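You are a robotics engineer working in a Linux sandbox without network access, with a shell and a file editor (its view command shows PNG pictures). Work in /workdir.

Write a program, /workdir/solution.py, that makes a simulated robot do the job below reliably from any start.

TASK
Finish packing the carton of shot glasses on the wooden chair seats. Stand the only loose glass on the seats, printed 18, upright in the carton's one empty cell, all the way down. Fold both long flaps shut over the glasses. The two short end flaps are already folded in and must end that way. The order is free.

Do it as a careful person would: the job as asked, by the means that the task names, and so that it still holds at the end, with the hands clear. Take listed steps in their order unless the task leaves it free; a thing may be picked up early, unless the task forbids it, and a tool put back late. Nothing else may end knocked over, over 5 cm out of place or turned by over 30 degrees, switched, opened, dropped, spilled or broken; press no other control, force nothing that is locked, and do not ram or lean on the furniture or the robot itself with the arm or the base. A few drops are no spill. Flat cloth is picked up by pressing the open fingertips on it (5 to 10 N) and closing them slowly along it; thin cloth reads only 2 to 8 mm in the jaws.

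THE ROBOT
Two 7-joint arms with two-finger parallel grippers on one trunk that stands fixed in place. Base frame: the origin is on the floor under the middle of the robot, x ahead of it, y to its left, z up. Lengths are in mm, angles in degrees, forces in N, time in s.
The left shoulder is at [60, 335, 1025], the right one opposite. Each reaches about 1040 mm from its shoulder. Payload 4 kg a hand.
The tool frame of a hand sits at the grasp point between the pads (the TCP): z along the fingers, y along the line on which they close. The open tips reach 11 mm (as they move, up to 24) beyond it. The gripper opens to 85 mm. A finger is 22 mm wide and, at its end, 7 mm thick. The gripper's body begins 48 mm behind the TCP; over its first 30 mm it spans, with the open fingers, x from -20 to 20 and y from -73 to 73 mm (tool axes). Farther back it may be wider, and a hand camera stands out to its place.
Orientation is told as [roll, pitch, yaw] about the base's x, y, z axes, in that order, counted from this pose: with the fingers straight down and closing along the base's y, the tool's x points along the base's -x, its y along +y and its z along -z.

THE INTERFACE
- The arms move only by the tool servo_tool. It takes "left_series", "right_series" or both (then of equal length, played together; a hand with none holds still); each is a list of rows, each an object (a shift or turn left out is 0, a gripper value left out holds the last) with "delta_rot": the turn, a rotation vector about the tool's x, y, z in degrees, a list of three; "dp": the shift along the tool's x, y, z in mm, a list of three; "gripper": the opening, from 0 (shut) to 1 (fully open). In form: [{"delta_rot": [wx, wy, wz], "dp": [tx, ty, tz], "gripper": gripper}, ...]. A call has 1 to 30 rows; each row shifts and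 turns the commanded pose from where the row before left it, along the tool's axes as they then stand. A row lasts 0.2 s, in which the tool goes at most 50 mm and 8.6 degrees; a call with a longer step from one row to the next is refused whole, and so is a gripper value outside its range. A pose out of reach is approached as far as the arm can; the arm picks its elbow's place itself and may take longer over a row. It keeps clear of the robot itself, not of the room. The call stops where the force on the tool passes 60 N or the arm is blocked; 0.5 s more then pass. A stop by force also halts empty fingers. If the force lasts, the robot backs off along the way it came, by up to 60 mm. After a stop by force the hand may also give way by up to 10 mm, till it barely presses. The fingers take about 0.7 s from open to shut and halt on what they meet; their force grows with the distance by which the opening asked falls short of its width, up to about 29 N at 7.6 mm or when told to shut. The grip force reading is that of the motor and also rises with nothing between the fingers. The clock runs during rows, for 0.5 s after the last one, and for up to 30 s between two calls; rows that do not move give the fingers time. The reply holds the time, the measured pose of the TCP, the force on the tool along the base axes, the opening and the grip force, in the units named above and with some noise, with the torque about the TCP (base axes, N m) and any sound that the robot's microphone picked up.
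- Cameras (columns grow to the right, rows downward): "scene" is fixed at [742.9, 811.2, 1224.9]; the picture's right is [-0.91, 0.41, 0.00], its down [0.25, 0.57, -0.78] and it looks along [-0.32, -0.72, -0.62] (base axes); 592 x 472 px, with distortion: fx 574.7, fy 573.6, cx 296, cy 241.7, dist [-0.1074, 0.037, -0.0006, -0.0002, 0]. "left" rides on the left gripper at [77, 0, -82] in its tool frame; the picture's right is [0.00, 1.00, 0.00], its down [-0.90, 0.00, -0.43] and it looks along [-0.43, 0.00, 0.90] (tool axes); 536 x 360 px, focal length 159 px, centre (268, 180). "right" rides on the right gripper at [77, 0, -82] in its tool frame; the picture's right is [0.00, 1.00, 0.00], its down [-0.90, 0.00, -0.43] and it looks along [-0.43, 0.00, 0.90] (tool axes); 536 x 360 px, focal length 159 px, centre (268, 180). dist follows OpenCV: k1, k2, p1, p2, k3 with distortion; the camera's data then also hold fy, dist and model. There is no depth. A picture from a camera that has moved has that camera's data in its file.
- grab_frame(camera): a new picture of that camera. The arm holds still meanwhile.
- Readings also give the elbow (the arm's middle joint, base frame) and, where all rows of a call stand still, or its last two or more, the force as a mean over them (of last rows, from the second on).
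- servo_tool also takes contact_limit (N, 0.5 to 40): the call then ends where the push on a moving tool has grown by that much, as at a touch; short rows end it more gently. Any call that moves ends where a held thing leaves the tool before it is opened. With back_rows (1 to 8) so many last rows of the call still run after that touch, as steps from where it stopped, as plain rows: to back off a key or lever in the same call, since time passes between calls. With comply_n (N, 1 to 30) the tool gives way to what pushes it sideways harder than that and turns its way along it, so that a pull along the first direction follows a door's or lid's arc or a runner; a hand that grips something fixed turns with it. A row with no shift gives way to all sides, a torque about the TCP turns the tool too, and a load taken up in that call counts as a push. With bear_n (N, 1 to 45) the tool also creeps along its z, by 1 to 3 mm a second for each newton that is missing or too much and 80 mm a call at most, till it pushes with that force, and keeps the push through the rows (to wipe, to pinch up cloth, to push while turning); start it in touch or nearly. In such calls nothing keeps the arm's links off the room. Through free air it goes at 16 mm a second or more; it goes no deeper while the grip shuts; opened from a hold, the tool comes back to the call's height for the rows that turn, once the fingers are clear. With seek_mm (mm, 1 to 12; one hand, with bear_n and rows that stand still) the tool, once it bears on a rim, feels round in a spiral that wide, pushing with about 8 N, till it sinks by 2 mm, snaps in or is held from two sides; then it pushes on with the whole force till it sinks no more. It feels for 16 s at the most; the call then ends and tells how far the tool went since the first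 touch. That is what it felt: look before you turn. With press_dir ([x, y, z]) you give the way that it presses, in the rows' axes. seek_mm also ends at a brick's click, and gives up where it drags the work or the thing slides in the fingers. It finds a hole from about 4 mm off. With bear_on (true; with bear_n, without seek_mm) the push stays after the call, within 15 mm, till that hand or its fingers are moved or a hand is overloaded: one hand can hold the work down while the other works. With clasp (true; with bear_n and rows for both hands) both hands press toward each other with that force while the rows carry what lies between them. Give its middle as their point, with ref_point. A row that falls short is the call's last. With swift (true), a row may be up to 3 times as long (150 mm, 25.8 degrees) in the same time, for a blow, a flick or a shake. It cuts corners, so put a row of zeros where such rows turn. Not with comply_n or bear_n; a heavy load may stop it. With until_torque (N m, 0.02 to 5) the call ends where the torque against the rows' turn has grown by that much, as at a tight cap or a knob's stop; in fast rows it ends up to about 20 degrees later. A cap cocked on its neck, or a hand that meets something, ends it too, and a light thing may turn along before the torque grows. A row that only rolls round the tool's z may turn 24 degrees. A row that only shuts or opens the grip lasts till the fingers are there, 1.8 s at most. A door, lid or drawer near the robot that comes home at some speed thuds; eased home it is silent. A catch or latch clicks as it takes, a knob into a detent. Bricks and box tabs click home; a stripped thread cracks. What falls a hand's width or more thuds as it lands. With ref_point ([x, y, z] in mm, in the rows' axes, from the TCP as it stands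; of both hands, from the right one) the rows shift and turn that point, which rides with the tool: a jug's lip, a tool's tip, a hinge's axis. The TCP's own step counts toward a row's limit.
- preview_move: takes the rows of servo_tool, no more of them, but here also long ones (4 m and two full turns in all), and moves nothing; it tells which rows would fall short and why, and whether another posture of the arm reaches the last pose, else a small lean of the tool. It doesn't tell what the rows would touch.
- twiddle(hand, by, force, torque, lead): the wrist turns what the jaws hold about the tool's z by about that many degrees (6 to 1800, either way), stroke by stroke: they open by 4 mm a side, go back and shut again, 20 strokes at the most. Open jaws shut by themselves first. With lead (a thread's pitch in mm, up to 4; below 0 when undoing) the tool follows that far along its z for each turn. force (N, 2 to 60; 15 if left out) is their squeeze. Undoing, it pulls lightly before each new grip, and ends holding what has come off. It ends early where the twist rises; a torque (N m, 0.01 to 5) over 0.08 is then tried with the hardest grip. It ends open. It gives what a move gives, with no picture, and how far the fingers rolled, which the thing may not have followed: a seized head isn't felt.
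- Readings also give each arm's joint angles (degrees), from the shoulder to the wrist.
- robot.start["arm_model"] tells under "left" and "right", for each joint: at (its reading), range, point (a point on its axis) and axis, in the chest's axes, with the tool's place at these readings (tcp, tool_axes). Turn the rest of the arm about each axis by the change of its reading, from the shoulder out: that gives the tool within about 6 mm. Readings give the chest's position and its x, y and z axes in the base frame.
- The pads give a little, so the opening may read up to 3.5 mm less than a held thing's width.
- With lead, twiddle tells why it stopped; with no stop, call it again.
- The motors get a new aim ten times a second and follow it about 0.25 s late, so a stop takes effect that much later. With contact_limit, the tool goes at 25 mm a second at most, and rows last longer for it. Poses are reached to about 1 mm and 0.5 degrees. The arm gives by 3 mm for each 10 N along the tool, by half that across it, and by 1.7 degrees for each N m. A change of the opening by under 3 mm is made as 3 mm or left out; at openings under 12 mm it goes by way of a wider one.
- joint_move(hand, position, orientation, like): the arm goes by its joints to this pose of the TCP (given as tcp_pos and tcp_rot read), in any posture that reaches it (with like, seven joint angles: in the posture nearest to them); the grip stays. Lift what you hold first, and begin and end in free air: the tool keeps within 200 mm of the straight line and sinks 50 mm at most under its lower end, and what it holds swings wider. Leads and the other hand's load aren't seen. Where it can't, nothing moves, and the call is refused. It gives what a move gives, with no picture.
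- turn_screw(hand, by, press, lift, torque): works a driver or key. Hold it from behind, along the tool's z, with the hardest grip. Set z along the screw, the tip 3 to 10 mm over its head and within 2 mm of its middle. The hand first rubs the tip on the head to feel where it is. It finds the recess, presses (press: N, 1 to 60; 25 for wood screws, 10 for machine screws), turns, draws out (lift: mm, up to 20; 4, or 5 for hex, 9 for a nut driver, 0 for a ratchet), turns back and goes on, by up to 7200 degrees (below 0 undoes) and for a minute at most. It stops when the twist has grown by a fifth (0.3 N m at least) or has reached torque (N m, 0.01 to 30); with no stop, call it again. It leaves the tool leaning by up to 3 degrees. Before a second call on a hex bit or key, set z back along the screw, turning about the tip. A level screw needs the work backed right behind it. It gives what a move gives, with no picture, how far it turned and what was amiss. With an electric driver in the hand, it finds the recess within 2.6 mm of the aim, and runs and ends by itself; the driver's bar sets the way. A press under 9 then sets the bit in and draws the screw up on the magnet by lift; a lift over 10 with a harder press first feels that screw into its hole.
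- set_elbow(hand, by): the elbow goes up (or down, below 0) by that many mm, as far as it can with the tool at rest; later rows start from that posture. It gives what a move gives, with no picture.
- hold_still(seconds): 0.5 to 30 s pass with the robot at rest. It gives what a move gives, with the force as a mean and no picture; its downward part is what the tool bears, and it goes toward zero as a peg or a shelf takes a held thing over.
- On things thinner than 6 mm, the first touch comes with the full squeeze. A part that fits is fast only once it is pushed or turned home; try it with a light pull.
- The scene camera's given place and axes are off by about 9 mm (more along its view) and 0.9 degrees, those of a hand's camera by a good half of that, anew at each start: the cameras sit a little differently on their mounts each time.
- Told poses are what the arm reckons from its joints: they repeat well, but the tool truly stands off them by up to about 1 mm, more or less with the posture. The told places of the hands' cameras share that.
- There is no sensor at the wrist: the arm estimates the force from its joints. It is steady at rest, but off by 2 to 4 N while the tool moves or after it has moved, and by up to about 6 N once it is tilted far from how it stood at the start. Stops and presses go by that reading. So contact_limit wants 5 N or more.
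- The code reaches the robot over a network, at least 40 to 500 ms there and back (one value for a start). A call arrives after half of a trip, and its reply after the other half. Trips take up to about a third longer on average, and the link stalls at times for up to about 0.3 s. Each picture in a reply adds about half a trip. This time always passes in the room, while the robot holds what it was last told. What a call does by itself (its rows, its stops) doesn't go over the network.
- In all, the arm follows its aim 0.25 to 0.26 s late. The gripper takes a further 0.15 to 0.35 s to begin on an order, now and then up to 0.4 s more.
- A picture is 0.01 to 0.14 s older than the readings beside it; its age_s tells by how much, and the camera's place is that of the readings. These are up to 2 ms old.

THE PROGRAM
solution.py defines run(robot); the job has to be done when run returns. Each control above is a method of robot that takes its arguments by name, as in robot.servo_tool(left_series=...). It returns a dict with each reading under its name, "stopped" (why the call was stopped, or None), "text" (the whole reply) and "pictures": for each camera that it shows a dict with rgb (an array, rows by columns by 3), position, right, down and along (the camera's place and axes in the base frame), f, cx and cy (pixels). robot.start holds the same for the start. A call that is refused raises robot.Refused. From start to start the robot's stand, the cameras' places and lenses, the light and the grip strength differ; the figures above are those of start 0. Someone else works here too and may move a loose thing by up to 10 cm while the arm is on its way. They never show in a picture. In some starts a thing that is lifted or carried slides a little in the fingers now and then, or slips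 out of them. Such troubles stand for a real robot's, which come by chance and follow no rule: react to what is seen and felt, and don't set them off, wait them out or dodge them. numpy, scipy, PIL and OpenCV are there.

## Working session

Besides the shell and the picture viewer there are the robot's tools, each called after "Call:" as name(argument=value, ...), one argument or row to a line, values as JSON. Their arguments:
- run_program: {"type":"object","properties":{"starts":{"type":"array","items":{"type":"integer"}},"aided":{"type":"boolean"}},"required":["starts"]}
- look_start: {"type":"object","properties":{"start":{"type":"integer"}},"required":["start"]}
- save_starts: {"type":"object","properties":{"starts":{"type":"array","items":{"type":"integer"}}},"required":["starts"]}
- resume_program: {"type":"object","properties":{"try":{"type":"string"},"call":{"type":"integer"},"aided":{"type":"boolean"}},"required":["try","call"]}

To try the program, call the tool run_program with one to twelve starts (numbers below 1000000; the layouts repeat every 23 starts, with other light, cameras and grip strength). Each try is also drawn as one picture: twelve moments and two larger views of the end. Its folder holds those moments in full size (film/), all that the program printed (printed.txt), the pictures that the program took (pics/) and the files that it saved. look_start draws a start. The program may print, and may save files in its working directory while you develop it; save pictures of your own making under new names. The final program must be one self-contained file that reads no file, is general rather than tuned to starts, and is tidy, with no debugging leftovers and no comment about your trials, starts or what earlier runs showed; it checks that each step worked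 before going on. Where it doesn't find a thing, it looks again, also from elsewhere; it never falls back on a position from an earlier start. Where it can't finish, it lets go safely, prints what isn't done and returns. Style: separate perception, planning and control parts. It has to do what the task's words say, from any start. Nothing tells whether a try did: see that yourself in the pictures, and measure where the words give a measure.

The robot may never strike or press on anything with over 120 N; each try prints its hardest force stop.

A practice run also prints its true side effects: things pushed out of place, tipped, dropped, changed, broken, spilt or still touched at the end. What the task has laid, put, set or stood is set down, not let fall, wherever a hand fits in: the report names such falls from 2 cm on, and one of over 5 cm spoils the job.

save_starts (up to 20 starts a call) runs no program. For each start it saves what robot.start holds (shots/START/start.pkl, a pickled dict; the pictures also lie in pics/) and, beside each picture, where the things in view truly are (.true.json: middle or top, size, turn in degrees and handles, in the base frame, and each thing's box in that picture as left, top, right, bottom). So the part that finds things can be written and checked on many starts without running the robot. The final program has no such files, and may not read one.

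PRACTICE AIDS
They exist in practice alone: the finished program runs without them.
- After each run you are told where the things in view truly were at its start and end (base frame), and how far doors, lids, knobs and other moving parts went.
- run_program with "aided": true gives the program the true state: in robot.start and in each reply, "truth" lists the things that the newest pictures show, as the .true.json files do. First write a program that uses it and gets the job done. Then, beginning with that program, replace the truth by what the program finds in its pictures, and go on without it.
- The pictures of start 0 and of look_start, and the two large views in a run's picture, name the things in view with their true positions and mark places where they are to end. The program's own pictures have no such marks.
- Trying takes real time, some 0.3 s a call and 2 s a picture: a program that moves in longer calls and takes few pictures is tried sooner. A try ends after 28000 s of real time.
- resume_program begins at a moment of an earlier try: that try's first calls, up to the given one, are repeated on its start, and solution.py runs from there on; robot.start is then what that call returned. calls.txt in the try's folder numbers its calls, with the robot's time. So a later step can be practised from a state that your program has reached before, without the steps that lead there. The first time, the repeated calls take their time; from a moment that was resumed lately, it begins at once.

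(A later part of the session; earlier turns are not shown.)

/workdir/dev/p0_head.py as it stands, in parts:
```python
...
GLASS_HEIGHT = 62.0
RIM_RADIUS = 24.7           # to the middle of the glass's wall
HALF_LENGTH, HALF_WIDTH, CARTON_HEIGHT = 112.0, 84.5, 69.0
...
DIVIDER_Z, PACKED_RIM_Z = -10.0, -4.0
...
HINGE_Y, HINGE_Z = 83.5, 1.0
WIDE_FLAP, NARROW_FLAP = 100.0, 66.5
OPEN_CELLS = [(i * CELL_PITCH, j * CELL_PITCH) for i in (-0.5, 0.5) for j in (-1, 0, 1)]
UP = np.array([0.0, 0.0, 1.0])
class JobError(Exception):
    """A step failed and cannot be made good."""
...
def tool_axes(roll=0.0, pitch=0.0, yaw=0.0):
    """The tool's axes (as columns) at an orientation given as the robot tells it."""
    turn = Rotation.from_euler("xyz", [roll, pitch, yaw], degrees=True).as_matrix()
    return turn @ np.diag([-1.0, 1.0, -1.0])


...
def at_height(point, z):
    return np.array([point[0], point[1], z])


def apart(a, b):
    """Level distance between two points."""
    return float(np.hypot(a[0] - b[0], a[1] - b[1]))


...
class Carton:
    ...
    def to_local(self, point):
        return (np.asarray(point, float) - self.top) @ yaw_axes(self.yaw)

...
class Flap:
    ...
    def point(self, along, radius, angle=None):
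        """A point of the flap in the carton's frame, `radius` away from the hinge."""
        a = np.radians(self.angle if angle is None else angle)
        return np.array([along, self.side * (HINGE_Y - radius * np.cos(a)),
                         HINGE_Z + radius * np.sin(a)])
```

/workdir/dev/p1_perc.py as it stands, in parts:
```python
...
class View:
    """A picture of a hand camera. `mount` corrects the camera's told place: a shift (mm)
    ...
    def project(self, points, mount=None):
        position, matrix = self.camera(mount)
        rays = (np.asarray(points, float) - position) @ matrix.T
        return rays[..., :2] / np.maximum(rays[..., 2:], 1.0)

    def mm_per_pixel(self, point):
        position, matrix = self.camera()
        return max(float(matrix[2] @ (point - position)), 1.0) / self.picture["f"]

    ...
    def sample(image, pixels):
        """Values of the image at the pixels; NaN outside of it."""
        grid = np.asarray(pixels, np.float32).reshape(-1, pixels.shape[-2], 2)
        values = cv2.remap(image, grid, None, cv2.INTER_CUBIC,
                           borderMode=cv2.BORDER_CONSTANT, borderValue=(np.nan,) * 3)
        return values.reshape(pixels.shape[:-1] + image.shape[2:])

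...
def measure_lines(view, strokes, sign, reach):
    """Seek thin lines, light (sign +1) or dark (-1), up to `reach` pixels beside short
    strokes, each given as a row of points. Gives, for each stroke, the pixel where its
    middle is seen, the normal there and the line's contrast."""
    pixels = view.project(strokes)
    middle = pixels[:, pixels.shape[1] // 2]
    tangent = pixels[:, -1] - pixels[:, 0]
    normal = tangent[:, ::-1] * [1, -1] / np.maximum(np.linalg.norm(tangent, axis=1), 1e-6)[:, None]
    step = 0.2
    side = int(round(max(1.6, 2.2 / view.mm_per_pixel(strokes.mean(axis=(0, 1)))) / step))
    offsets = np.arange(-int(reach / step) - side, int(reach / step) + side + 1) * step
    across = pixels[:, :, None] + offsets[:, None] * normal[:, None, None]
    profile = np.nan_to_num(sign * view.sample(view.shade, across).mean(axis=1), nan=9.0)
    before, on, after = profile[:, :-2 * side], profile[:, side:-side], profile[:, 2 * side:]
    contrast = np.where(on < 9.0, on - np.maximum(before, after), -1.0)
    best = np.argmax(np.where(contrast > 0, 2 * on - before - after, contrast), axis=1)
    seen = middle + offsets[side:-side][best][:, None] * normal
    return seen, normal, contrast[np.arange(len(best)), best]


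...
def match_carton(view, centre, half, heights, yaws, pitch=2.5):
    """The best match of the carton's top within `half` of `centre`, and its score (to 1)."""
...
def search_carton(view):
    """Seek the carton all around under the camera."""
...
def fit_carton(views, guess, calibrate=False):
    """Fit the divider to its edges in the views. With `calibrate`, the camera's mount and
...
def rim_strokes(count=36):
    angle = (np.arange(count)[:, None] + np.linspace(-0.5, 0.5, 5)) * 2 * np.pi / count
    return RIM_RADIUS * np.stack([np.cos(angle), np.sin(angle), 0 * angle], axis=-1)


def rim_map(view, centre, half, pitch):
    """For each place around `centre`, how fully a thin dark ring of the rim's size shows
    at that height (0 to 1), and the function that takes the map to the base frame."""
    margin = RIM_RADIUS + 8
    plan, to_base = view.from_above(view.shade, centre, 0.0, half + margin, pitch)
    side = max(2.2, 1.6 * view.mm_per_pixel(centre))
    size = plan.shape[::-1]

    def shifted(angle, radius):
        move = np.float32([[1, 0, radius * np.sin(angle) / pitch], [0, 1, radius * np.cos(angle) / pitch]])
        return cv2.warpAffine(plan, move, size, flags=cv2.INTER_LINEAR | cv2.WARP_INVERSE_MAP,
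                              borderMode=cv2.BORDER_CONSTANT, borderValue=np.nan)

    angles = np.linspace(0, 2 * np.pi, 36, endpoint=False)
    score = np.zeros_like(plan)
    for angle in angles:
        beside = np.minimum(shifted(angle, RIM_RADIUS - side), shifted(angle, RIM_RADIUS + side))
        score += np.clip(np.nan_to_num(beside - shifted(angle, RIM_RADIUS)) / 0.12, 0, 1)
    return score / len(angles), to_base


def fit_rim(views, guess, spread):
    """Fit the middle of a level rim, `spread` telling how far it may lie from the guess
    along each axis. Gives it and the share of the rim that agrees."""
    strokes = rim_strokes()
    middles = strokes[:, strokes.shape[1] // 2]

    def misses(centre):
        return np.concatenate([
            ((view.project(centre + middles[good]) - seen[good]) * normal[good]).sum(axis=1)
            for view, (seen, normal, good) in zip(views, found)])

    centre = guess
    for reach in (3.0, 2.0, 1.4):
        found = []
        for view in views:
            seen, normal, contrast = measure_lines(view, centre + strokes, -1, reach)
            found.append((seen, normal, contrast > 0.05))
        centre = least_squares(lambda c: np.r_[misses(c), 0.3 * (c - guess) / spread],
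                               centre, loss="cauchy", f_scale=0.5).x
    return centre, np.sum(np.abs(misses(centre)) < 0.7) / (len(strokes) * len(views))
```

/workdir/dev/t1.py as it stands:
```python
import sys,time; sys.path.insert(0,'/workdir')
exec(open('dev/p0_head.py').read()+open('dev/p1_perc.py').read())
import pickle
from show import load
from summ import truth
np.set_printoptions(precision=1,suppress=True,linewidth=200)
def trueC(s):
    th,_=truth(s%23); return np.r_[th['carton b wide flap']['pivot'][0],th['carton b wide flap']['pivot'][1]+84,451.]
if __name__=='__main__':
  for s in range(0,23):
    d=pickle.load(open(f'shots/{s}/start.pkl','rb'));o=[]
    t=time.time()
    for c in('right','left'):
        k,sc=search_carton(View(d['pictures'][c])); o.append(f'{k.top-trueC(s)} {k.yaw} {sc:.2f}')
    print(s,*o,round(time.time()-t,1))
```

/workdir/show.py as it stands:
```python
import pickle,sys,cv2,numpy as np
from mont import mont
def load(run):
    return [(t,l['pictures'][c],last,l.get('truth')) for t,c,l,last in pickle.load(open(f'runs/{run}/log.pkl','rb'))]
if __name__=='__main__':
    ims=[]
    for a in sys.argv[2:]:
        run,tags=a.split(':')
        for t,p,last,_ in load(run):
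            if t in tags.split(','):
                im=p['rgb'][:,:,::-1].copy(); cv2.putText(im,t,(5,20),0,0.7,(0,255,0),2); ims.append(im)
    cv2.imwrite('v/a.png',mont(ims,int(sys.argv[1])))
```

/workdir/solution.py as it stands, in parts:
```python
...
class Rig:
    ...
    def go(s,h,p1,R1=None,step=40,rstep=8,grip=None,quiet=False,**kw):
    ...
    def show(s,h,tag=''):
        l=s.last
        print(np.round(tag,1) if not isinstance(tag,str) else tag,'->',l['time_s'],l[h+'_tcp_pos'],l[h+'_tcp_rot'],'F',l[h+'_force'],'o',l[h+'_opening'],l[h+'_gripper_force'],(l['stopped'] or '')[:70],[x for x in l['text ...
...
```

```bash
cd /workdir; python3 - <<'E'
import re
p=open('dev/p1_perc.py').read()
p=p.replace('max(2.2, 1.6 * view','max(2.2, 2.0 * view').replace('/ 0.12','/ 0.04').replace('contrast > 0.05))','contrast > 0.03))')
p=p.replace('max(1.6, 2.2 / view','max(1.9, 2.2 / view')
open('dev/p1_perc.py','w').write(p)
E
cat > dev/p2_perc.py <<'E'
def on_wood(view, rim):
    """The share of what shows in and around a rim that looks like the varnished seat."""
    ring = rim_strokes()[:, 2]
    colour = view.sample(view.rgb, view.project(rim + np.array([0.6 * ring, 1.3 * ring])))
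    red, _, blue = np.moveaxis(np.nan_to_num(colour), -1, 0)
    return float(np.mean(((red > 1.7 * blue) & (red > 70)) | (red > 200)))


def find_loose_glass(view, carton, around, half):
    """The middle of the rim of a glass standing on the seat, or None."""
    centre = at_height(around, carton.seat_z + GLASS_HEIGHT + RIM_LINE_Z)
    pitch = float(np.clip(0.7 * view.mm_per_pixel(centre), 0.8, 1.3))
    score, to_base = rim_map(view, centre, half, pitch)
    for _ in range(25):
        row, col = np.unravel_index(np.argmax(score), score.shape)
        if score[row, col] < 0.58:
            break
        cv2.circle(score, (int(col), int(row)), int(20 / pitch), 0.0, -1)
        guess = to_base(row, col)
        x, y, _ = np.abs(carton.to_local(guess))
        if (x < HALF_LENGTH + 15 and y < HALF_WIDTH + 15) or on_wood(view, guess) < 0.45:
            continue
        rim, share = fit_rim([view], guess, np.array([10.0, 10.0, 0.1]))
        if share > 0.5:
            return rim
    return None


def find_held_rim(view, expected, axes):
    """The middle of the held glass's rim, which may have slid along the pads, or None."""
    strokes = rim_strokes()
    best, best_score = None, 0.0
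    for slide_z in np.arange(-27.0, 10.0, 1.0):
        for slide_x in np.arange(-7.0, 7.5, 1.0):
            centre = expected + axes @ [slide_x, 0.0, slide_z]
            contrast = measure_lines(view, centre + strokes, -1, 0.5)[2]
            score = np.clip(contrast / 0.08, 0, 1).mean() - 0.012 * abs(slide_x)
            if score > best_score:
                best, best_score = centre, score
    if best_score < 0.4:
        return None
    rim, share = fit_rim([view], best, np.full(3, 1.5))
    return rim if share > 0.4 else None


def chroma(view, points):
    """How red and how yellow the points show, whatever their brightness."""
    colour = view.sample(cv2.GaussianBlur(view.rgb, (0, 0), 1.0), view.project(points))
    red, green, blue = np.moveaxis(colour, -1, 0)
    return np.stack([red - green, green - blue], axis=-1) / (red + green + blue + 20)[..., None]


def level_patch(x, y, half_x, half_y, z):
    xs, ys = np.meshgrid(np.linspace(-half_x, half_x, 13), np.linspace(-half_y, half_y, 13))
    return np.stack([x + xs, y + ys, np.full_like(xs, z)], axis=-1)


def find_empty_cell(views, carton):
    """The cell that shows bare card (a glass turns that grey and orange), or None."""
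    patches = carton.to_base([level_patch(x, y, 19, 19, DIVIDER_Z) for x, y in OPEN_CELLS])
    tint = np.nanmean([chroma(view, patches) for view in views], axis=(0, 2, 3))
    bare = tint[:, 1] - tint[:, 0]
    second, first = np.argsort(bare)[-2:]
    return OPEN_CELLS[first] if bare[first] - bare[second] > 0.012 else None


def packed_rim_height(views, carton, cell):
    """The height, in the carton's frame, at which a rim shows best in that cell."""
    heights = np.arange(-12.0, 40.0, 2.0)
    scores = [sum(rim_map(view, carton.to_base([*cell, z]), 3.0, 1.0)[0] for view in views)
              for z in heights]
    return float(heights[np.argmax([score.max() for score in scores])])


# ---- Flaps ---------------------------------------------------------------------------

def flap_outline(flap, inset):
    """Points along a flap's three free edges, `inset` within them."""
    half = HALF_LENGTH - 1 - inset
    long_edge = [flap.point(x, flap.width - inset) for x in np.linspace(-100, 100, 20)]
    ends = [flap.point(end, r) for end in (-half, half)
            for r in np.linspace(0.3, 0.92, 10) * flap.width]
    return np.array(long_edge + ends)


def flap_scores(view, carton, flaps):
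    """For each flap, how well the view bears it out (0 to 1): the colour changes across its
    outline, and its face is smooth card."""
    on = view.project(carton.to_base([flap_outline(flap, 0.0) for flap in flaps]))
    inward = view.project(carton.to_base([flap_outline(flap, 2.5) for flap in flaps])) - on
    inward *= 1.5 / np.maximum(np.linalg.norm(inward, axis=-1, keepdims=True), 1e-6)
    log_rgb = np.log(view.rgb + 20)
    step = np.abs(view.sample(log_rgb, on + inward) - view.sample(log_rgb, on - inward)).max(axis=-1)
    outline = np.nan_to_num(np.clip(step / 0.4, 0, 1), nan=0.5).mean(axis=1)

    end_flaps = carton.to_base([level_patch(x, 0, 12, 50, 0) for x in (-92, 92)])
    card = np.nanmedian(chroma(view, end_flaps).reshape(-1, 2), axis=0)
    face = carton.to_base([[flap.point(x, r * flap.width) for x in np.linspace(-95, 95, 12)
                            for r in (0.3, 0.5, 0.7, 0.9)] for flap in flaps])
    soft = cv2.GaussianBlur(view.shade, (0, 0), 1.0)
    rough = cv2.blur(np.abs(soft - cv2.GaussianBlur(soft, (0, 0), 2.0)), (3, 3))
    roughness = view.sample(rough, view.project(face))
    is_card = (np.linalg.norm(chroma(view, face) - card, axis=-1) < 0.05) & (roughness < 0.03)
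    return outline * np.where(np.isnan(roughness), 0.7, is_card).mean(axis=1)


def fit_flap(views, carton, side, width):
    """The flap at the angle that fits the views best, and its score."""
    flaps = [Flap(side, width, float(angle)) for angle in np.arange(0, 171, 1.5)]
    scores = np.mean([flap_scores(view, carton, flaps) for view in views], axis=0)
    return flaps[int(np.argmax(scores))], float(scores.max())


def find_flaps(views, carton):
    """Both long flaps, by side; the wide one may be on either."""
    options = [{side: fit_flap(views, carton, side, WIDE_FLAP if side == wide else NARROW_FLAP)
                for side in (-1, 1)} for wide in (-1, 1)]
    best = max(options, key=lambda fits: sum(score for _, score in fits.values()))
    return {side: flap for side, (flap, _) in best.items()}


E
sed -i 's/^RIM_RADIUS = 24.7 .*/RIM_RADIUS = 24.7           # to the middle of the glass'"'"'s wall\nRIM_LINE_Z = -1.0           # the rim shows as a dark line this far from the glass'"'"'s top/' dev/p0_head.py
cat > dev/t3.py <<'E'
exec(open('dev/t1.py').read().split("if __name__")[0]+open('dev/p2_perc.py').read())
np.set_printoptions(precision=2)
for s in (0,1,3,4,5,6,7,8):
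    L=load(f'006_start{s}'); P={t:p for t,p,_,_ in L}; TR={t:tr for t,_,_,tr in L}; LA={t:l for t,_,l,_ in L}
    k0,sc=search_carton(View(P['c0']))
    k,m,q=fit_carton([View(P['c'+i]) for i in '012345'],k0,True)
    V={t:View(p,m) for t,p in P.items()}
    cv=[V['c'+i] for i in '012345']
    o=[np.round(k.top-trueC(s),1),find_empty_cell([V['c0'],V['c1'],V['c5']],k),[(f.width,f.angle) for f in find_flaps(cv,k).values()],[round(fit_flap(cv,k,sd,w)[1],2) for sd in(-1,1) for w in (WIDE_FLAP,NARROW_FLAP)]]
    for t,p,la,tr in L:
        if t in('over','g150','g70','g35','lost') and 'dist' not in p:
            G=[np.array(x['centre'])+[0,0,31.] for x in tr if x['name']=='glass' and x['centre'][1]<-60 and x['centre'][2]<500]
            g=find_loose_glass(View(p,m),k,k.to_base([0,-250,0]),300)
            o.append(f"{None if g is None else np.round(np.linalg.norm((g-G[0])[:2]),1) if G else g}")
    print(s,*o);o=[]
    for t in('held','lifted','carried','above'):
        if t not in P: continue
        la=LA[t];A=tool_axes(*la['right_tcp_rot']);p=np.array(la['right_tcp_pos'])
        g=find_held_rim(V[t],p+A@[0,0,11],A)
        G=min([np.array(x['centre'])+[0,0,31.] for x in TR[t] if x['name']=='glass'],key=lambda c:np.linalg.norm(c-p))
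        o.append(f"{None if g is None else np.round(A.T@(g-G),1)}")
    if 'placed' in P:
        fv=[View(p,m) for t,p,_,_ in L if t=='flap'][0]
        o+=[find_empty_cell([V['placed']],k),packed_rim_height([V['placed']],k,(-27.5,0)),packed_rim_height([V['c0'],V['c1'],V['c5']],k,(27.5,0)),[(f.angle,round(q,2)) for f,q in (fit_flap([fv],k,-1,WIDE_FLAP),fit_flap([fv],k,1,NARROW_FLAP))]]
    print('   ',*o)
E
python3 dev/t3.py
```

```text
0 [-0.1  0.5  0.6] (-27.5, 0.0) [(100.0, 111.0), (66.5, 109.5)] [0.64, 0.47, 0.37, 0.61] 0.4 0.9 0.6 0.2
    [0.6 0.8 0.1] [  6.7   0.  -11.8] [-0.5  0.5 -0.1] [-0.3  0.3  0.5] None 28.0 -10.0 [(6.0, 0.84), (109.5, 0.73)]
1 [ 0.8 -0.4  0.6] (-27.5, 0.0) [(100.0, 111.0), (66.5, 109.5)] [0.61, 0.41, 0.39, 0.6] 1.6 1.4 1.4 1.8 2.7
    [-1.5  0.1  0.2] None None
3 [0.2 0.3 0.2] (-27.5, 0.0) [(100.0, 109.5), (66.5, 109.5)] [0.71, 0.46, 0.45, 0.67] 1.5 0.1 0.4 1.3
    [-1.  -0.2  1.2] [-0.7  0.3  1.2] [0.  0.2 1.6] [-0.1  1.3  0.9] None 18.0 -6.0 [(4.5, 0.83), (109.5, 0.84)]
4 [ 0.3 -0.2 -0. ] (-27.5, 0.0) [(100.0, 111.0), (66.5, 109.5)] [0.67, 0.39, 0.41, 0.64] 0.5 0.1 1.3 1.0 1.4
    [-0.6 -0.   1.5] [-1.3  0.5  1.9] [-2.  -0.4  2.1] [-1.7  0.2  1.9] None -8.0 -8.0 [(4.5, 0.84), (109.5, 0.84)]
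5 [-0.3 -0.  -0.5] (-27.5, 0.0) [(100.0, 111.0), (66.5, 109.5)] [0.72, 0.45, 0.38, 0.66] 1.1 0.3 0.7 None 1.4
    [-1.  -0.4  1.7] [-1.1  0.2  1.7] [-0.8 -0.1  1.8] [-0.9  0.4  1.8] None 22.0 -6.0 [(6.0, 0.82), (109.5, 0.85)]
6 [-0.4 -0.3  0.5] (-27.5, 0.0) [(100.0, 111.0), (66.5, 109.5)] [0.71, 0.47, 0.41, 0.61] 0.3 0.6 0.5 0.9
    [-0.3 -0.2  0.4] [-0.8 -0.3  0.3] [ 0.  -1.2  0.1] [-0.6 -0.7 -0.4] None -8.0 -10.0 [(1.5, 0.86), (109.5, 0.83)]
7 [-0.3  1.   1.1] (-27.5, 0.0) [(100.0, 111.0), (66.5, 109.5)] [0.72, 0.42, 0.42, 0.62] 0.2 0.8 0.6 0.4
    [ 0.7  0.6 -0.3] [-0.6  0.6 -0.1] [0.4 0.3 0.5] [ 0.2  0.3 -0.1] None -12.0 -8.0 [(1.5, 0.87), (109.5, 0.87)]
8 [0.5 0.3 0.4] (-27.5, 0.0) [(100.0, 111.0), (66.5, 109.5)] [0.71, 0.47, 0.42, 0.62] 1.0 1.1 0.5 0.5
    [-0.2 -0.8  0.6] [-0.2 -0.3  1. ] [-1.   0.1  0.6] [-0.3 -0.6  0.8] None 22.0 -8.0 [(1.5, 0.86), (108.0, 0.76)]
```

```bash
cd /workdir; python3 - <<'E'
p=open('dev/p2_perc.py').read()
a=p.index('def packed_rim_height');b=p.index('# ---- Flaps')
open('dev/p2_perc.py','w').write(p[:a]+p[b:])
E
cat > dev/p3_plan.py <<'E'
# ======================================================================================
# Planning
# ======================================================================================

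FULL_OPENING = 85.0
HOLD, LET_GO, OVER_RIM = 25.0, 56.0, 44.0       # openings asked for at the glass
GRIP_DEPTH = 10.0           # the fingertips lie this far under the rim
HAND_HALF_WIDTH = 73.0
DIAGONAL = -45.0            # only across a cell's corners do the fingers clear the other glasses
MAX_SETTLE = 18.0           # the most that the glass may sink in its cell once it is let go


def tip_reach(opening):
    """How far the fingertips stand beyond the TCP; they advance as they close."""
    return float(np.interp(opening, [0, 28, 51, 64, 85], [24.0, 23.6, 20.8, 18.0, 11.0]))


HOLD_REACH = tip_reach(2 * RIM_RADIUS)
RIM_UNDER_TCP = HOLD_REACH - GRIP_DEPTH


def pose_at(carton, local, yaw=0.0, roll=0.0, pitch=0.0):
    """A pose of the TCP given in the carton's frame."""
    return carton.to_base(local), tool_axes(roll, pitch, carton.yaw + yaw)


def rest_pose(carton, side):
    """High up on the hand's own side, clear of the carton and of the other hand's work."""
    return pose_at(carton, [-80, side * 240, 300])


def survey_poses(carton):
    """Views of the open carton. The turns and leans show how the camera sits on the hand;
    the first three look straight into the cells."""
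    return [pose_at(carton, [40, 0, 160]),
            pose_at(carton, [10, -25, 135], DIAGONAL),
            pose_at(carton, [-10, -65, 145], -100),
            pose_at(carton, [-10, -10, 145], DIAGONAL, pitch=20),
            pose_at(carton, [-20, -10, 155], DIAGONAL, roll=22),
            pose_at(carton, [20, -50, 170], DIAGONAL, pitch=-18)]


def glass_lookouts(carton):
    """Views that between them cover the seats within the right hand's reach."""
    return [pose_at(carton, [-30, -205, 150], DIAGONAL),
            pose_at(carton, [-90, -290, 150]),
            pose_at(carton, [30, -170, 150]),
            pose_at(carton, [-20, -40, 220])]


def carton_lookouts():
    """Views over the space in front of the robot, for when the carton doesn't show."""
    return [(np.array([x, y, 760.0]), tool_axes()) for x, y in ((480, -100), (480, 50), (400, -200))]


def flap_reach(flap):
    """How far the flap stands out from the carton's middle line, and how high."""
    _, y, z = flap.point(0, flap.width)
    return max(abs(y), HALF_WIDTH) if flap.angle > 90 else HALF_WIDTH, z


def lane(carton, flaps):
    """The spot on the seat, beside the right flap, where the hand goes up and down. Farther
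    out it stays low, under whatever leans over the seat."""
    return carton.to_base([-45, -(flap_reach(flaps[-1])[0] + HAND_HALF_WIDTH + 20), -CARTON_HEIGHT])


def carry_height(carton, flaps):
    """The TCP's height at which a held glass clears the flaps."""
    highest = max(flap_reach(flap)[1] for flap in flaps.values())
    return carton.top[2] + highest + 20 + GLASS_HEIGHT + RIM_UNDER_TCP


def fold_path(carton, flap):
    """Poses that take the shut fingertips down behind a flap and round its hinge till it is
    nearly shut. The last is just over the shut flap."""
    radius = flap.width - 18
    reach = tip_reach(0)

    def behind(angle):
        return flap.point(0, radius, angle) + [0, flap.side * 8 * np.sin(np.radians(angle)), reach + 2]

    out, high = flap_reach(flap)
    if flap.angle > 70:
        start = np.array([0, flap.side * (out + 35), max(high - 18, 8) + reach])
        angles = np.linspace(90, 6, 8)
    else:
        angles = np.linspace(flap.angle + 25, 6, 6)
        start = behind(angles[0])
    over = at_height(start, flap.width + reach + 20)
    return [pose_at(carton, point) for point in [over, start, *map(behind, angles)]]


E
cat > dev/p4_ctrl.py <<'E'
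# ======================================================================================
# Control
# ======================================================================================

ROW_TIME = 0.2
MAX_ROWS = 30
TOUCH_FORCE = 7.0


class Hand:
    """Moves one hand through poses of the base frame. The robot takes steps from the pose
    that it was last told, so that pose is kept track of here."""

    def __init__(self, robot, name):
        self.robot, self.name = robot, name
        self.reading = robot.start
        self.aim = self.position, self.axes

    @property
    def position(self):
        return np.array(self.reading[self.name + "_tcp_pos"], float)

    @property
    def axes(self):
        return tool_axes(*self.reading[self.name + "_tcp_rot"])

    @property
    def opening(self):
        return self.reading[self.name + "_opening"]

    @property
    def tip_z(self):
        return self.position[2] - tip_reach(self.opening)

    def picture(self):
        return self.robot.grab_frame(camera=self.name)["pictures"][self.name]

    def miss(self, pose):
        """By how many mm and degrees the hand is off the pose."""
        turn = Rotation.from_matrix(pose[1].T @ self.axes).magnitude()
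        return np.linalg.norm(self.position - pose[0]), np.degrees(turn)

    def _rows(self, poses, speed):
        """Rows through the poses, each with the pose that it leads to."""
        position, axes = self.aim
        for goal, goal_axes in poses:
            turn = Rotation.from_matrix(axes.T @ goal_axes).as_rotvec(degrees=True)
            count = int(max(1, np.ceil(np.linalg.norm(goal - position) / (speed * ROW_TIME)),
                            np.ceil(np.linalg.norm(turn) / 7.5)))
            shift = (goal - position) / count
            step = Rotation.from_rotvec(turn / count, degrees=True).as_matrix()
            for _ in range(count):
                row = {"dp": (axes.T @ shift).tolist(), "delta_rot": (turn / count).tolist()}
                position, axes = position + shift, axes @ step
                yield row, (position, axes)

    def _send(self, rows, goal, **options):
        """Play the rows. True if they ran to their end and the hand is at the goal."""
        self.reading = self.robot.servo_tool(**{self.name + "_series": rows}, **options)
        distance, turn = self.miss(goal)
        arrived = not self.reading["stopped"] and distance < 2.5 and turn < 1.0
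        trust = 0.3 if arrived else 1.0
        off = Rotation.from_matrix(goal[1].T @ self.axes).as_rotvec()
        self.aim = (goal[0] + trust * (self.position - goal[0]),
                    goal[1] @ Rotation.from_rotvec(trust * off).as_matrix())
        return arrived

    def follow(self, poses, speed, opening=None, **options):
        """Go through the poses. True unless the robot stopped the move."""
        steps = list(self._rows(poses, speed))
        if opening is not None:
            steps[0][0]["gripper"] = opening / FULL_OPENING
        for first in range(0, len(steps), MAX_ROWS):
            rows, goals = zip(*steps[first:first + MAX_ROWS])
            self._send(list(rows), goals[-1], **options)
            if self.reading["stopped"]:
                return False
        return True

    def move(self, *poses, speed=180.0, opening=None, within=3.0):
        """Go through the poses in free air, and end `within` so many mm of the last."""
        for _ in range(3):
            if not self.follow(poses, speed, opening):
                raise Stopped(self.reading["stopped"])
            distance, turn = self.miss(poses[-1])
            if distance < within and turn < within / 2:
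                return
            poses = poses[-1:]
        raise Stopped(f"the {self.name} hand stays {distance:.0f} mm short of its pose")

    def move_to_height(self, z, speed=120.0, opening=None):
        self.move((at_height(self.aim[0], z), self.aim[1]), speed=speed, opening=opening)

    def feel_down(self, pose, expected_z, speed=20.0):
        """Go gently down to the pose and stop at a touch. A stop above `expected_z` counts
        only if it comes twice at one height, since the force reading is noisy."""
        stopped_at = np.inf
        for _ in range(6):
            if self.follow([pose], speed, contact_limit=TOUCH_FORCE):
                return
            if self.position[2] < expected_z or stopped_at - self.position[2] < 1.5:
                return
            stopped_at = self.position[2]
            self.follow([(self.aim[0] + 3 * UP, self.aim[1])], speed)

    def set_opening(self, opening):
        self._send([{"gripper": opening / FULL_OPENING}], self.aim)


class Stopped(JobError):
    """The robot ended a move early or could not reach its end."""


E
cat > dev/p5_job.py <<'E'
# ======================================================================================
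# The job
# ======================================================================================

class Packing:
    def __init__(self, robot):
        self.robot = robot
        self.right, self.left = Hand(robot, "right"), Hand(robot, "left")
        self.mount = np.zeros(6)
        self.carton = self.flaps = self.cell = None
        self.to_do = ["the glass is not in its cell", "the long flaps are not both shut"]

    def look(self):
        return View(self.right.picture(), self.mount)

    def look_from(self, pose):
        self.right.move(pose, within=15.0)
        return self.look()

    # ---- The carton

    def spot_carton(self):
        """Find the carton roughly, from where the hands are or else from elsewhere."""
        found = [search_carton(View(self.robot.start["pictures"][name])) for name in ("right", "left")]
        lookouts = carton_lookouts()
        while max(score for _, score in found) < 0.55:
            if not lookouts:
                raise JobError("the open carton was not found")
            found.append(search_carton(self.look_from(lookouts.pop(0))))
        self.carton = max(found, key=lambda match: match[1])[0]

    def survey(self):
        """Measure the carton, its flaps, its empty cell and the camera's mount."""
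        self.left.move(rest_pose(self.carton, +1), within=15.0)
        for _ in range(3):
            views = [self.look_from(survey_poses(self.carton)[0])]
            carton, score = search_carton(views[0])
            if score < 0.5:
                continue
            views += [self.look_from(pose) for pose in survey_poses(carton)[1:]]
            self.carton, mount, share = fit_carton(views, carton, calibrate=True)
            views = [View(view.picture, mount) for view in views]
            self.cell = find_empty_cell(views[:3], self.carton)
            if share > 0.55 and self.cell is not None:
                self.mount = mount
                self.flaps = find_flaps(views, self.carton)
                return
        raise JobError("the carton's empty cell could not be made out")

    def track_carton(self, view):
        """Bring the carton's place up to date. False if the view doesn't show it well."""
        guess, score = match_carton(view, self.carton.top, 120, [self.carton.top[2]],
                                    self.carton.yaw + np.arange(-24, 25, 3))
        if score < 0.35:
            return False
        carton, _, share = fit_carton([view], guess)
        if share < 0.35:
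            return False
        if apart(carton.top, self.carton.top) > 2.5 or abs(carton.yaw - self.carton.yaw) > 1.5:
            self.carton = carton
        return True

    # ---- The glass

    @property
    def holding(self):
        return abs(self.right.opening - 2 * RIM_RADIUS) < 5 and self.right.reading["right_gripper_force"] > 5

    @property
    def grasp_z(self):
        return self.carton.seat_z + GLASS_HEIGHT + RIM_UNDER_TCP

    def over_seat(self, point, z):
        return at_height(point, z), tool_axes(yaw=self.carton.yaw)

    def leave_seat(self, z, speed=180.0):
        """From low over the seat, go to the lane and up it to that height."""
        hand, spot = self.right, lane(self.carton, self.flaps)
        low = max(hand.position[2], self.grasp_z + (20 if self.holding else 30))
        hand.move((at_height(hand.aim[0], low), hand.aim[1]), self.over_seat(spot, low),
                  self.over_seat(spot, z), speed=speed, within=6.0)

    def seek_glass(self):
        """Find the loose glass from high up, and come down the lane to its height."""
        hand, spot = self.right, lane(self.carton, self.flaps)
        high = self.carton.top[2] + 150
        if hand.position[2] < high - 40:
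            self.leave_seat(high)
        for pose in glass_lookouts(self.carton):
            rim = find_loose_glass(self.look_from(pose), self.carton, spot, 380)
            if rim is not None:
                hand.move(self.over_seat(spot, high), self.over_seat(spot, self.grasp_z + 35),
                          opening=FULL_OPENING)
                return rim
        raise JobError("no glass was found standing on the seats")

    def grasp(self, rim):
        """Close in on the glass, looking at every step, and take it by its rim. False if it
        was lost from sight or missed."""
        hand = self.right
        hand.move(self.over_seat(rim, self.grasp_z + 35), speed=120.0, opening=FULL_OPENING)
        for _ in range(8):
            rim = find_loose_glass(self.look(), self.carton, hand.position, 150)
            if rim is None:
                hand.move_to_height(self.grasp_z + 35)
                return False
            off, is_down = apart(rim, hand.position), hand.position[2] < self.grasp_z + 2
            if is_down and off < 2.5:
                hand.set_opening(HOLD)
                if not self.holding:
                    hand.set_opening(FULL_OPENING)
                    hand.move_to_height(self.grasp_z + 35)
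                return self.holding
            if off < 8:
                hand.feel_down(self.over_seat(rim, self.grasp_z), self.grasp_z)
            else:
                hand.move_to_height(self.grasp_z + 35)
                hand.move(self.over_seat(rim, self.grasp_z + 35), speed=120.0)
        hand.move_to_height(self.grasp_z + 35)
        return False

    def over_cell(self, z, offset=(0.0, 0.0, 0.0)):
        centre = self.carton.to_base([*self.cell, 0]) - offset
        return at_height(centre, z), tool_axes(yaw=self.carton.yaw + DIAGONAL)

    def carry(self):
        """Take the held glass over the flap to just above its cell."""
        high = carry_height(self.carton, self.flaps)
        self.leave_seat(high, speed=100.0)
        self.right.move(self.over_cell(high), speed=130.0)
        if not self.track_carton(self.look()):
            raise JobError("the carton no longer shows where it was")
        self.right.move(self.over_cell(high), self.over_cell(self.entry_z), speed=100.0)

    @property
    def entry_z(self):
        return self.carton.top[2] + 12 + GLASS_HEIGHT + RIM_UNDER_TCP

    def held_offset(self):
        """Where the held glass's top is, from the TCP; as grasped if it doesn't show."""
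        hand = self.right
        expected = hand.position - (RIM_UNDER_TCP - RIM_LINE_Z) * UP
        rim = find_held_rim(self.look(), expected, hand.axes)
        return (expected if rim is None else rim) - RIM_LINE_Z * UP - hand.position

    def insert(self, may_regrasp):
        """Lower the glass into its cell till the fingertips meet the divider, and let go.
        False if it is still held, because it sits badly in the fingers or meets something."""
        hand = self.right
        bottom_z = self.carton.top[2] + DIVIDER_Z + HOLD_REACH
        for trusted in (2.5, 8.0):
            offset = self.held_offset()
            settle = bottom_z + offset[2] - (self.carton.top[2] + PACKED_RIM_Z)
            if may_regrasp and settle > MAX_SETTLE:
                return False
            offset[:2] *= min(1.0, trusted / max(np.hypot(*offset[:2]), 1e-6))
            hand.move(self.over_cell(self.entry_z - 5, offset), speed=40.0, within=1.5)
            hand.feel_down(self.over_cell(bottom_z - 2, offset), bottom_z + 2)
            if not self.holding:
                raise Stopped("the glass left the fingers")
            if hand.position[2] < bottom_z + 8:
                hand.set_opening(LET_GO)
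                return True
            hand.move_to_height(self.entry_z, speed=40.0)
        return False

    def put_back(self):
        """Stand the held glass on the seat again and let go. Gives its place."""
        hand, spot = self.right, lane(self.carton, self.flaps)
        if self.carton.to_local(hand.position)[1] > self.carton.to_local(spot)[1] + 30:
            high = carry_height(self.carton, self.flaps)
            hand.move_to_height(high, speed=100.0)
            hand.move(self.over_seat(spot, high), speed=130.0)
        hand.move(self.over_seat(spot, self.grasp_z + 20), speed=100.0)
        hand.feel_down(self.over_seat(spot, self.grasp_z - 32), self.grasp_z - 30)
        hand.set_opening(FULL_OPENING)
        hand.move_to_height(self.grasp_z + 35, speed=60.0)
        return spot

    def is_seated(self):
        """Feel with the fingertips that the glass's rim is as low as the others'."""
        hand = self.right
        rim_z = self.carton.top[2] + PACKED_RIM_Z
        touch_z = rim_z + tip_reach(OVER_RIM)
        hand.move_to_height(max(hand.position[2], touch_z + 25), speed=40.0)
        hand.move(self.over_cell(touch_z + 25), opening=OVER_RIM)
        hand.set_opening(OVER_RIM)
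        hand.feel_down(self.over_cell(touch_z - 5), touch_z + 3, speed=12.0)
        felt = hand.tip_z - rim_z
        hand.move_to_height(self.entry_z + 40)
        return abs(felt) < 3.0

    def pack_glass(self):
        rim, regrasps = None, 2
        for _ in range(8):
            if rim is None:
                rim = self.seek_glass()
            if not self.grasp(rim):
                rim = None
                continue
            try:
                self.carry()
                if self.insert(may_regrasp=regrasps > 0):
                    break
                regrasps -= 1
                rim = self.put_back()
            except Stopped as stop:
                if self.holding:
                    raise
                print(f"The glass slipped out ({stop}); looking for it.")
                rim = self.after_slip()
        else:
            raise JobError("the glass could not be brought to its cell")
        if not self.is_seated():
            raise JobError("the glass does not stand at the bottom of its cell")

    def after_slip(self):
        """Draw the empty fingers away from the fallen glass. Gives its place if it shows."""
        hand = self.right
        hand.move_to_height(max(hand.position[2], self.grasp_z + 35), opening=FULL_OPENING)
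        hand.robot.hold_still(seconds=1.5)
        if hand.position[2] > self.carton.top[2] + 110:
            return None
        return find_loose_glass(self.look(), self.carton, hand.position, 150)

    # ---- The flaps

    def measure_flaps(self):
        views = [self.look_from(pose) for pose in survey_poses(self.carton)[1::-1]]
        self.track_carton(views[-1])
        self.flaps = {side: fit_flap(views, self.carton, side, flap.width)[0]
                      for side, flap in self.flaps.items()}

    def fold(self, hand, flap):
        """Push the flap shut and press it home. True if it was felt lying flat."""
        over, *arc = fold_path(self.carton, flap)
        hand.move(over, opening=0.0)
        hand.move(*arc, speed=60.0)
        shut_z = self.carton.top[2] + HINGE_Z + 1
        touch_z = shut_z + tip_reach(0)
        hand.feel_down((at_height(arc[-1][0], touch_z - 4), arc[-1][1]), touch_z + 2.5, speed=10.0)
        felt = hand.tip_z - shut_z
        hand.move_to_height(over[0][2])
        return felt < 3.0

    def shut_flaps(self):
        self.measure_flaps()
        still_open = [-1, +1]
        for _ in range(3):
            flat = {}
            for side in still_open:
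                if side > 0:
                    self.right.move(rest_pose(self.carton, -1), within=15.0)
                flat[side] = self.fold(self.left if side > 0 else self.right, self.flaps[side])
                if side > 0:
                    self.left.move(rest_pose(self.carton, +1), opening=FULL_OPENING, within=15.0)
            self.right.move_to_height(max(self.right.position[2], self.carton.top[2] + 140),
                                      opening=FULL_OPENING)
            self.measure_flaps()
            still_open = [side for side, flap in self.flaps.items()
                          if flap.angle > 12 or not flat.get(side, True)]
            if not still_open:
                return
        raise JobError("a long flap does not stay shut")

    # ---- The whole

    def do(self):
        self.spot_carton()
        self.survey()
        self.pack_glass()
        self.to_do.pop(0)
        self.shut_flaps()
        self.to_do.pop(0)

    def withdraw(self):
        """Set down what is held and take both hands clear."""
        if self.flaps is None:
            return
        if self.holding:
            self.put_back()
        for side, hand in ((-1, self.right), (+1, self.left)):
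            rest = rest_pose(self.carton, side)
            if side < 0 and self.carton.to_local(hand.position)[1] < -2 * HALF_WIDTH:
                self.leave_seat(rest[0][2])
            hand.move((at_height(hand.aim[0], rest[0][2]), hand.aim[1]), rest, within=15.0)


def run(robot):
    job = Packing(robot)
    for step in (job.do, job.withdraw):
        try:
            step()
        except (JobError, robot.Refused) as error:
            print(f"Stopped: {error}.")
    print("Not done: " + "; ".join(job.to_do) + "." if job.to_do
          else "Done: the glass stands in its cell and both long flaps are shut.")
E
cat > dev/p9_dev.py <<'E'


# DEV ONLY
import pickle, sys, functools
_run=run
def run(robot):
    log=[];f=open('trace.txt','w')
    class Spy:
        Refused=robot.Refused; start=robot.start
        def __getattr__(s,n):
            def call(**kw):
                r=getattr(robot,n)(**kw)
                fr=sys._getframe(1);names=[]
                while fr and len(names)<6: names.append(fr.f_code.co_name);fr=fr.f_back
                tag='<'.join(x for x in names if x not in('_send','follow','picture','<listcomp>','do','run','look'))
                log.append((n,tag,r)); h='left' if 'left_series' in kw else 'right'
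                if n=='grab_frame': print(len(log),'pic',tag,file=f)
                else: print(len(log),tag,r['time_s'],h[0],r[h+'_tcp_pos'],r[h+'_tcp_rot'],'F',r[h+'_force'],'o',r[h+'_opening'],r[h+'_gripper_force'],(r['stopped'] or '')[:80],[k for k in r if 'sound' in k or 'short' in k or 'heard' in k],file=f)
                f.flush(); return r
            return call
    def watch(fn):
        @functools.wraps(fn)
        def w(*a,**k):
            r=fn(*a,**k)
            with np.printoptions(precision=1,suppress=True): print('   =',fn.__name__,r,file=f)
            return r
        return w
    G=globals()
    for n in('search_carton','fit_carton','find_loose_glass','find_empty_cell','find_flaps'): G[n]=watch(G[n])
    for n in('held_offset','is_seated','fold','track_carton'): setattr(Packing,n,watch(getattr(Packing,n)))
    mf=Packing.measure_flaps
    def m(self): mf(self); print('   = flaps',self.flaps,file=f)
    Packing.measure_flaps=m
    try: _run(Spy())
    finally: pickle.dump(log,open('log.pkl','wb'))
E
cat > build.sh <<'E'
#!/bin/bash
cd /workdir; cat dev/p0_head.py dev/p1_perc.py dev/p2_perc.py dev/p3_plan.py dev/p4_ctrl.py dev/p5_job.py > solution.py
[ "$1" = final ] || cat dev/p9_dev.py >> solution.py
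python3 -m py_compile solution.py
E
chmod +x build.sh; ./build.sh
```

```text
(no output)
```

Call:
run_program(
  starts=[1],
)

```text
start 1: the program ran to its end; ended at 99 s after 55 calls; force stops 0; side effects: none; picture: runs/007_start1/film.png
truly, at the start (base frame, mm): glass middle [440.0, -200.0, 413.0], turned 180.0 degrees; carton B second row middle cell top [463.0, 120.0, 385.0], turned 180.0 degrees; carton b wide flap middle [490.0, 18.0, 499.0], turned to 112.0 degrees (shut 0.0, open 170.0); carton b narrow flap middle [490.0, 216.0, 483.0], turned to 112.0 degrees (shut 0.0, open 170.0); ring light head middle [602.0, -335.0, 813.0], turned to 0.0 degrees (shut -55.0, open 8.0); right wooden chair middle [610.0, -239.0, 495.0], turned 178.0 degrees; ring light middle [628.0, -309.0, 556.0], turned 180.0 degrees; carton b near dust flap middle [399.0, 120.0, 450.0], turned to -0.0 degrees (shut 0.0, open 125.0); glass middle [463.0, 175.0, 416.0], turned 37.0 degrees; glass middle [408.0, 175.0, 416.0], turned 120.0 degrees; glass middle [518.0, 175.0, 416.0], turned -109.0 degrees; carton b far dust flap middle [581.0, 120.0, 450.0], turned to -0.0 degrees (shut 0.0, open 125.0); glass middle [573.0, 175.0, 416.0], turned 33.0 degrees; divider middle [490.0, 120.0, 413.0], turned 180.0 degrees; ring light power button middle [584.0, -322.0, 406.0], slid to -0.0 (shut 0.0, open 2.0); glass middle [408.0, 120.0, 416.0], turned -144.0 degrees
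truly, at the end (base frame, mm): glass middle [463.0, 121.0, 416.0], turned 141.0 degrees; carton B second row middle cell top [463.0, 120.0, 385.0], turned 180.0 degrees; carton b wide flap middle [490.0, 86.0, 452.0], turned to -0.0 degrees (shut 0.0, open 170.0); carton b narrow flap middle [490.0, 170.0, 452.0], turned to -0.0 degrees (shut 0.0, open 170.0); ring light head middle [602.0, -335.0, 813.0], turned to 0.0 degrees (shut -55.0, open 8.0); carton b near dust flap middle [399.0, 120.0, 450.0], turned to -0.0 degrees (shut 0.0, open 125.0); glass middle [408.0, 175.0, 416.0], turned 120.0 degrees; glass middle [408.0, 65.0, 416.0], turned -18.0 degrees; glass middle [463.0, 175.0, 416.0], turned 37.0 degrees; glass middle [463.0, 65.0, 416.0], turned -173.0 degrees; glass middle [518.0, 175.0, 416.0], turned -109.0 degrees; glass middle [518.0, 65.0, 416.0], turned -115.0 degrees; right wooden chair middle [610.0, -239.0, 495.0], turned 178.0 degrees; smallest bag pack middle [683.0, 325.0, 438.0]; glass middle [408.0, 120.0, 416.0], turned -144.0 degrees; ring light middle [628.0, -309.0, 556.0], turned 180.0 degrees
truly, parts that move: carton b wide flap turns from 0 (shut) to 170 (open) degrees: 112 at the start, -0 to 112 on the way, -0 at the end; carton b narrow flap turns from 0 (shut) to 170 (open) degrees: 112 at the start, -0 to 112 on the way, -0 at the end; ring light head turns from -55 (shut) to 8 (open) degrees: 0 at the start, 0 to 0 on the way, 0 at the end; carton b near dust flap turns from 0 (shut) to 125 (open) degrees: -0 at the start, -0 to -0 on the way, -0 at the end; carton b far dust flap turns from 0 (shut) to 125 (open) degrees: -0 at the start, -0 to -0 on the way, -0 at the end; ring light power button slides from 0 (shut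) to 2 (open) mm: -0 at the start, -0 to -0 on the way, -0 at the end
Done: the glass stands in its cell and both long flaps are shut.
```

```bash
cd /workdir; cut -c1-175 runs/007_start1/trace.txt | grep -v ' pic '
```

```text
   = search_carton (Carton(top=array([487.6, 122.8, 445.5]), yaw=np.int64(0)), 0.798601508140564)
   = search_carton (Carton(top=array([493.7, 127.5, 452.1]), yaw=np.int64(0)), 0.7998594045639038)
1 move<survey 3.8 l [413.6, 368.0, 752.2] [-0.1, -0.1, 0.0] F [-1.4, -1.4, 1.5] o 85.1 0.0  []
2 move<look_from<survey 6.2 r [533.4, 128.0, 612.0] [-0.2, 0.0, 0.0] F [-0.5, 0.4, 0.6] o 85.1 0.1  []
   = search_carton (Carton(top=array([483.9, 120. , 456.9]), yaw=np.int64(0)), 0.7159454226493835)
4 move<look_from<survey 9.7 r [494.2, 95.5, 592.4] [0.0, -0.1, -45.1] F [1.2, -1.5, -1.2] o 85.1 0.0  []
6 move<look_from<survey 12.1 r [473.9, 54.4, 601.0] [0.0, 0.3, -100.2] F [1.2, -0.1, -0.7] o 85.1 0.2  []
8 move<look_from<survey 14.6 r [474.7, 109.5, 601.4] [-0.2, 20.1, -44.8] F [-1.2, -0.6, 0.6] o 85.1 0.2  []
10 move<look_from<survey 16.4 r [463.1, 109.9, 612.6] [22.2, 0.1, -45.1] F [-0.8, -0.6, 0.1] o 85.1 0.0  []
12 move<look_from<survey 18.1 r [503.9, 70.6, 627.0] [-0.3, -17.9, -44.8] F [0.6, -0.3, 0.5] o 85.1 0.0  []
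   = fit_carton (Carton(top=array([490.5, 119.4, 452.4]), yaw=0.02784484433866459), array([ 0.7,  0.6,  9.6, -0.3,  0.2, -0.5]), np.float64(0.8255813953488372))
   = find_empty_cell (-27.5, 0.0)
   = find_flaps {-1: Flap(side=-1, width=100.0, angle=111.0), 1: Flap(side=1, width=66.5, angle=109.5)}
14 move<look_from<seek_glass<pack_glass 22.1 r [460.3, -85.7, 603.1] [0.1, 0.0, -44.9] F [0.5, 0.3, -0.1] o 85.1 0.1  []
   = find_loose_glass [ 440.3 -200.8  444.4]
16 move<seek_glass<pack_glass 25.4 r [446.1, -93.3, 490.9] [0.0, -0.1, -0.1] F [-0.8, -0.1, 0.4] o 85.1 0.0  []
17 move<grasp<pack_glass 27.0 r [440.0, -201.5, 491.5] [0.1, -0.1, 0.0] F [0.7, -0.3, 0.5] o 85.1 0.0  []
   = find_loose_glass [ 441.5 -200.7  442.9]
19 feel_down<grasp<pack_glass 29.7 r [441.5, -201.4, 456.0] [0.0, -0.1, -0.1] F [0.8, -0.4, 0.1] o 85.1 0.0  []
   = find_loose_glass [ 441.5 -200.5  443.6]
21 set_opening<grasp<pack_glass 31.6 r [441.4, -201.5, 456.2] [-0.1, -0.1, -0.1] F [0.4, -0.3, 0.7] o 50.4 23.9  []
22 move<leave_seat<carry<pack_glass 35.7 r [445.6, -93.5, 640.2] [0.0, -0.1, -0.1] F [-1.1, -0.7, -2.1] o 50.4 24.0  []
23 move<carry<pack_glass 38.4 r [461.9, 120.3, 640.3] [0.1, -0.1, -44.6] F [0.5, -0.9, -0.9] o 50.4 23.7  []
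   = fit_carton (Carton(top=array([490.4, 119.4, 452.4]), yaw=0.055686701755130755), array([ 0.7,  0.6,  9.6, -0.3,  0.2, -0.5]), np.float64(0.627906976744186))
   = track_carton True
25 move<carry<pack_glass 40.7 r [462.4, 119.3, 537.4] [0.1, -0.1, -45.0] F [-0.2, -0.3, -0.7] o 50.4 23.7  []
   = held_offset [  0.1  -0.3 -10.6]
27 move<insert<pack_glass 42.0 r [462.4, 119.3, 532.4] [0.0, -0.1, -45.0] F [-0.3, -0.8, -0.6] o 50.4 23.5  []
28 feel_down<insert<pack_glass 46.2 r [462.4, 119.0, 462.1] [0.0, -0.1, -45.0] F [-0.1, -0.2, -1.4] o 50.4 24.0  []
29 set_opening<insert<pack_glass 47.7 r [462.7, 119.7, 462.2] [0.0, -0.1, -45.0] F [0.2, 0.1, 0.4] o 56.4 0.1  []
30 move<move_to_height<is_seated<w 49.4 r [462.2, 119.2, 495.4] [0.0, -0.1, -45.0] F [-0.8, 0.2, 0.3] o 56.4 0.0  []
31 move<is_seated<w<pack_glass 50.7 r [462.2, 119.3, 495.2] [0.0, -0.1, -45.0] F [-0.8, 0.1, 0.6] o 44.5 0.1  []
32 set_opening<is_seated<w<pack_glass 51.5 r [462.2, 119.3, 495.2] [0.0, -0.1, -45.0] F [-0.9, 0.0, 0.4] o 44.5 0.0  []
33 feel_down<is_seated<w<pack_glass 54.7 r [463.2, 120.1, 468.5] [0.0, -0.1, -45.0] F [-2.0, -2.0, 5.6] o 44.8 0.3  []
34 move<move_to_height<is_seated<w 56.5 r [463.4, 119.6, 574.6] [0.1, -0.1, -45.0] F [0.5, -0.5, -1.7] o 44.5 0.1  []
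   = is_seated True
35 move<look_from<measure_flaps<m 57.5 r [500.1, 94.7, 587.3] [0.0, 0.5, -44.9] F [-0.4, -0.2, -1.0] o 44.5 0.1  []
37 move<look_from<measure_flaps<m 59.4 r [530.7, 119.1, 611.8] [0.1, 0.4, 0.3] F [-1.0, -0.6, -1.5] o 44.5 0.0  []
   = fit_carton (Carton(top=array([491.7, 119.9, 452.4]), yaw=-0.14891482723480057), array([ 0.7,  0.6,  9.6, -0.3,  0.2, -0.5]), np.float64(0.8604651162790697))
   = track_carton True
   = flaps {-1: Flap(side=-1, width=100.0, angle=111.0), 1: Flap(side=1, width=66.5, angle=109.5)}
39 move<fold<w<shut_flaps 62.1 r [490.3, -34.6, 596.4] [-0.1, -0.1, 0.2] F [0.6, 0.6, 1.5] o 0.0 13.3  []
40 move<fold<w<shut_flaps 67.5 r [490.2, 117.4, 488.2] [-0.1, -0.1, 0.2] F [1.3, 0.3, 0.7] o 0.0 14.3  []
41 feel_down<fold<w<shut_flaps 69.9 r [490.4, 117.3, 477.3] [-0.1, -0.1, 0.2] F [0.4, -1.2, 2.5] o 0.0 13.7 stopped in row 7 (right hand): the force on the tool changed by as 
42 move<move_to_height<fold<w 71.6 r [491.0, 116.7, 596.4] [-0.2, 0.0, -0.3] F [-0.2, -0.4, -1.2] o 0.0 13.5  []
   = fold True
43 move<shut_flaps 74.2 r [410.9, -120.5, 752.4] [-0.1, 0.0, -0.3] F [0.7, 0.5, -0.8] o 0.0 13.8  []
44 move<fold<w<shut_flaps 76.3 l [489.7, 259.6, 562.6] [-0.1, -0.1, 0.1] F [-1.0, 1.6, 0.8] o 0.0 18.6  []
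45 move<fold<w<shut_flaps 80.2 l [490.1, 156.1, 484.4] [-0.2, -0.1, 0.1] F [-0.7, 0.7, 1.1] o 0.0 19.2  []
46 feel_down<fold<w<shut_flaps 82.3 l [490.4, 155.7, 477.2] [0.2, 0.2, 0.1] F [-0.6, 0.0, 1.3] o 0.0 14.0 stopped in row 6 (left hand): the force on the tool changed by as muc
47 move<move_to_height<fold<w 83.7 l [490.2, 156.3, 563.1] [0.2, 0.2, 0.1] F [-1.1, 0.2, 1.3] o 0.0 19.6  []
   = fold True
48 move<shut_flaps 86.3 l [409.7, 359.9, 752.2] [-0.2, 0.0, -0.1] F [-0.2, 0.5, -0.3] o 85.1 0.0  []
49 move<move_to_height<shut_flaps 88.1 r [410.9, -120.4, 752.4] [-0.2, 0.1, -0.2] F [0.0, 0.0, -0.6] o 85.1 0.1  []
50 move<look_from<measure_flaps<m 91.1 r [501.8, 93.8, 587.6] [0.0, -0.1, -45.2] F [0.4, -0.7, -0.5] o 85.1 0.0  []
52 move<look_from<measure_flaps<m 94.0 r [530.3, 119.5, 611.8] [0.0, -0.2, -0.3] F [0.3, 0.0, 1.0] o 85.1 0.1  []
   = track_carton False
   = flaps {-1: Flap(side=-1, width=100.0, angle=4.5), 1: Flap(side=1, width=66.5, angle=7.5)}
54 move<withdraw 97.5 r [410.6, -120.5, 752.6] [-0.1, -0.1, -0.3] F [0.5, 0.1, 0.6] o 85.1 0.0  []
55 move<withdraw 98.6 l [410.9, 360.1, 751.8] [-0.2, 0.0, -0.1] F [0.4, 1.3, 1.8] o 85.1 0.0  []
```

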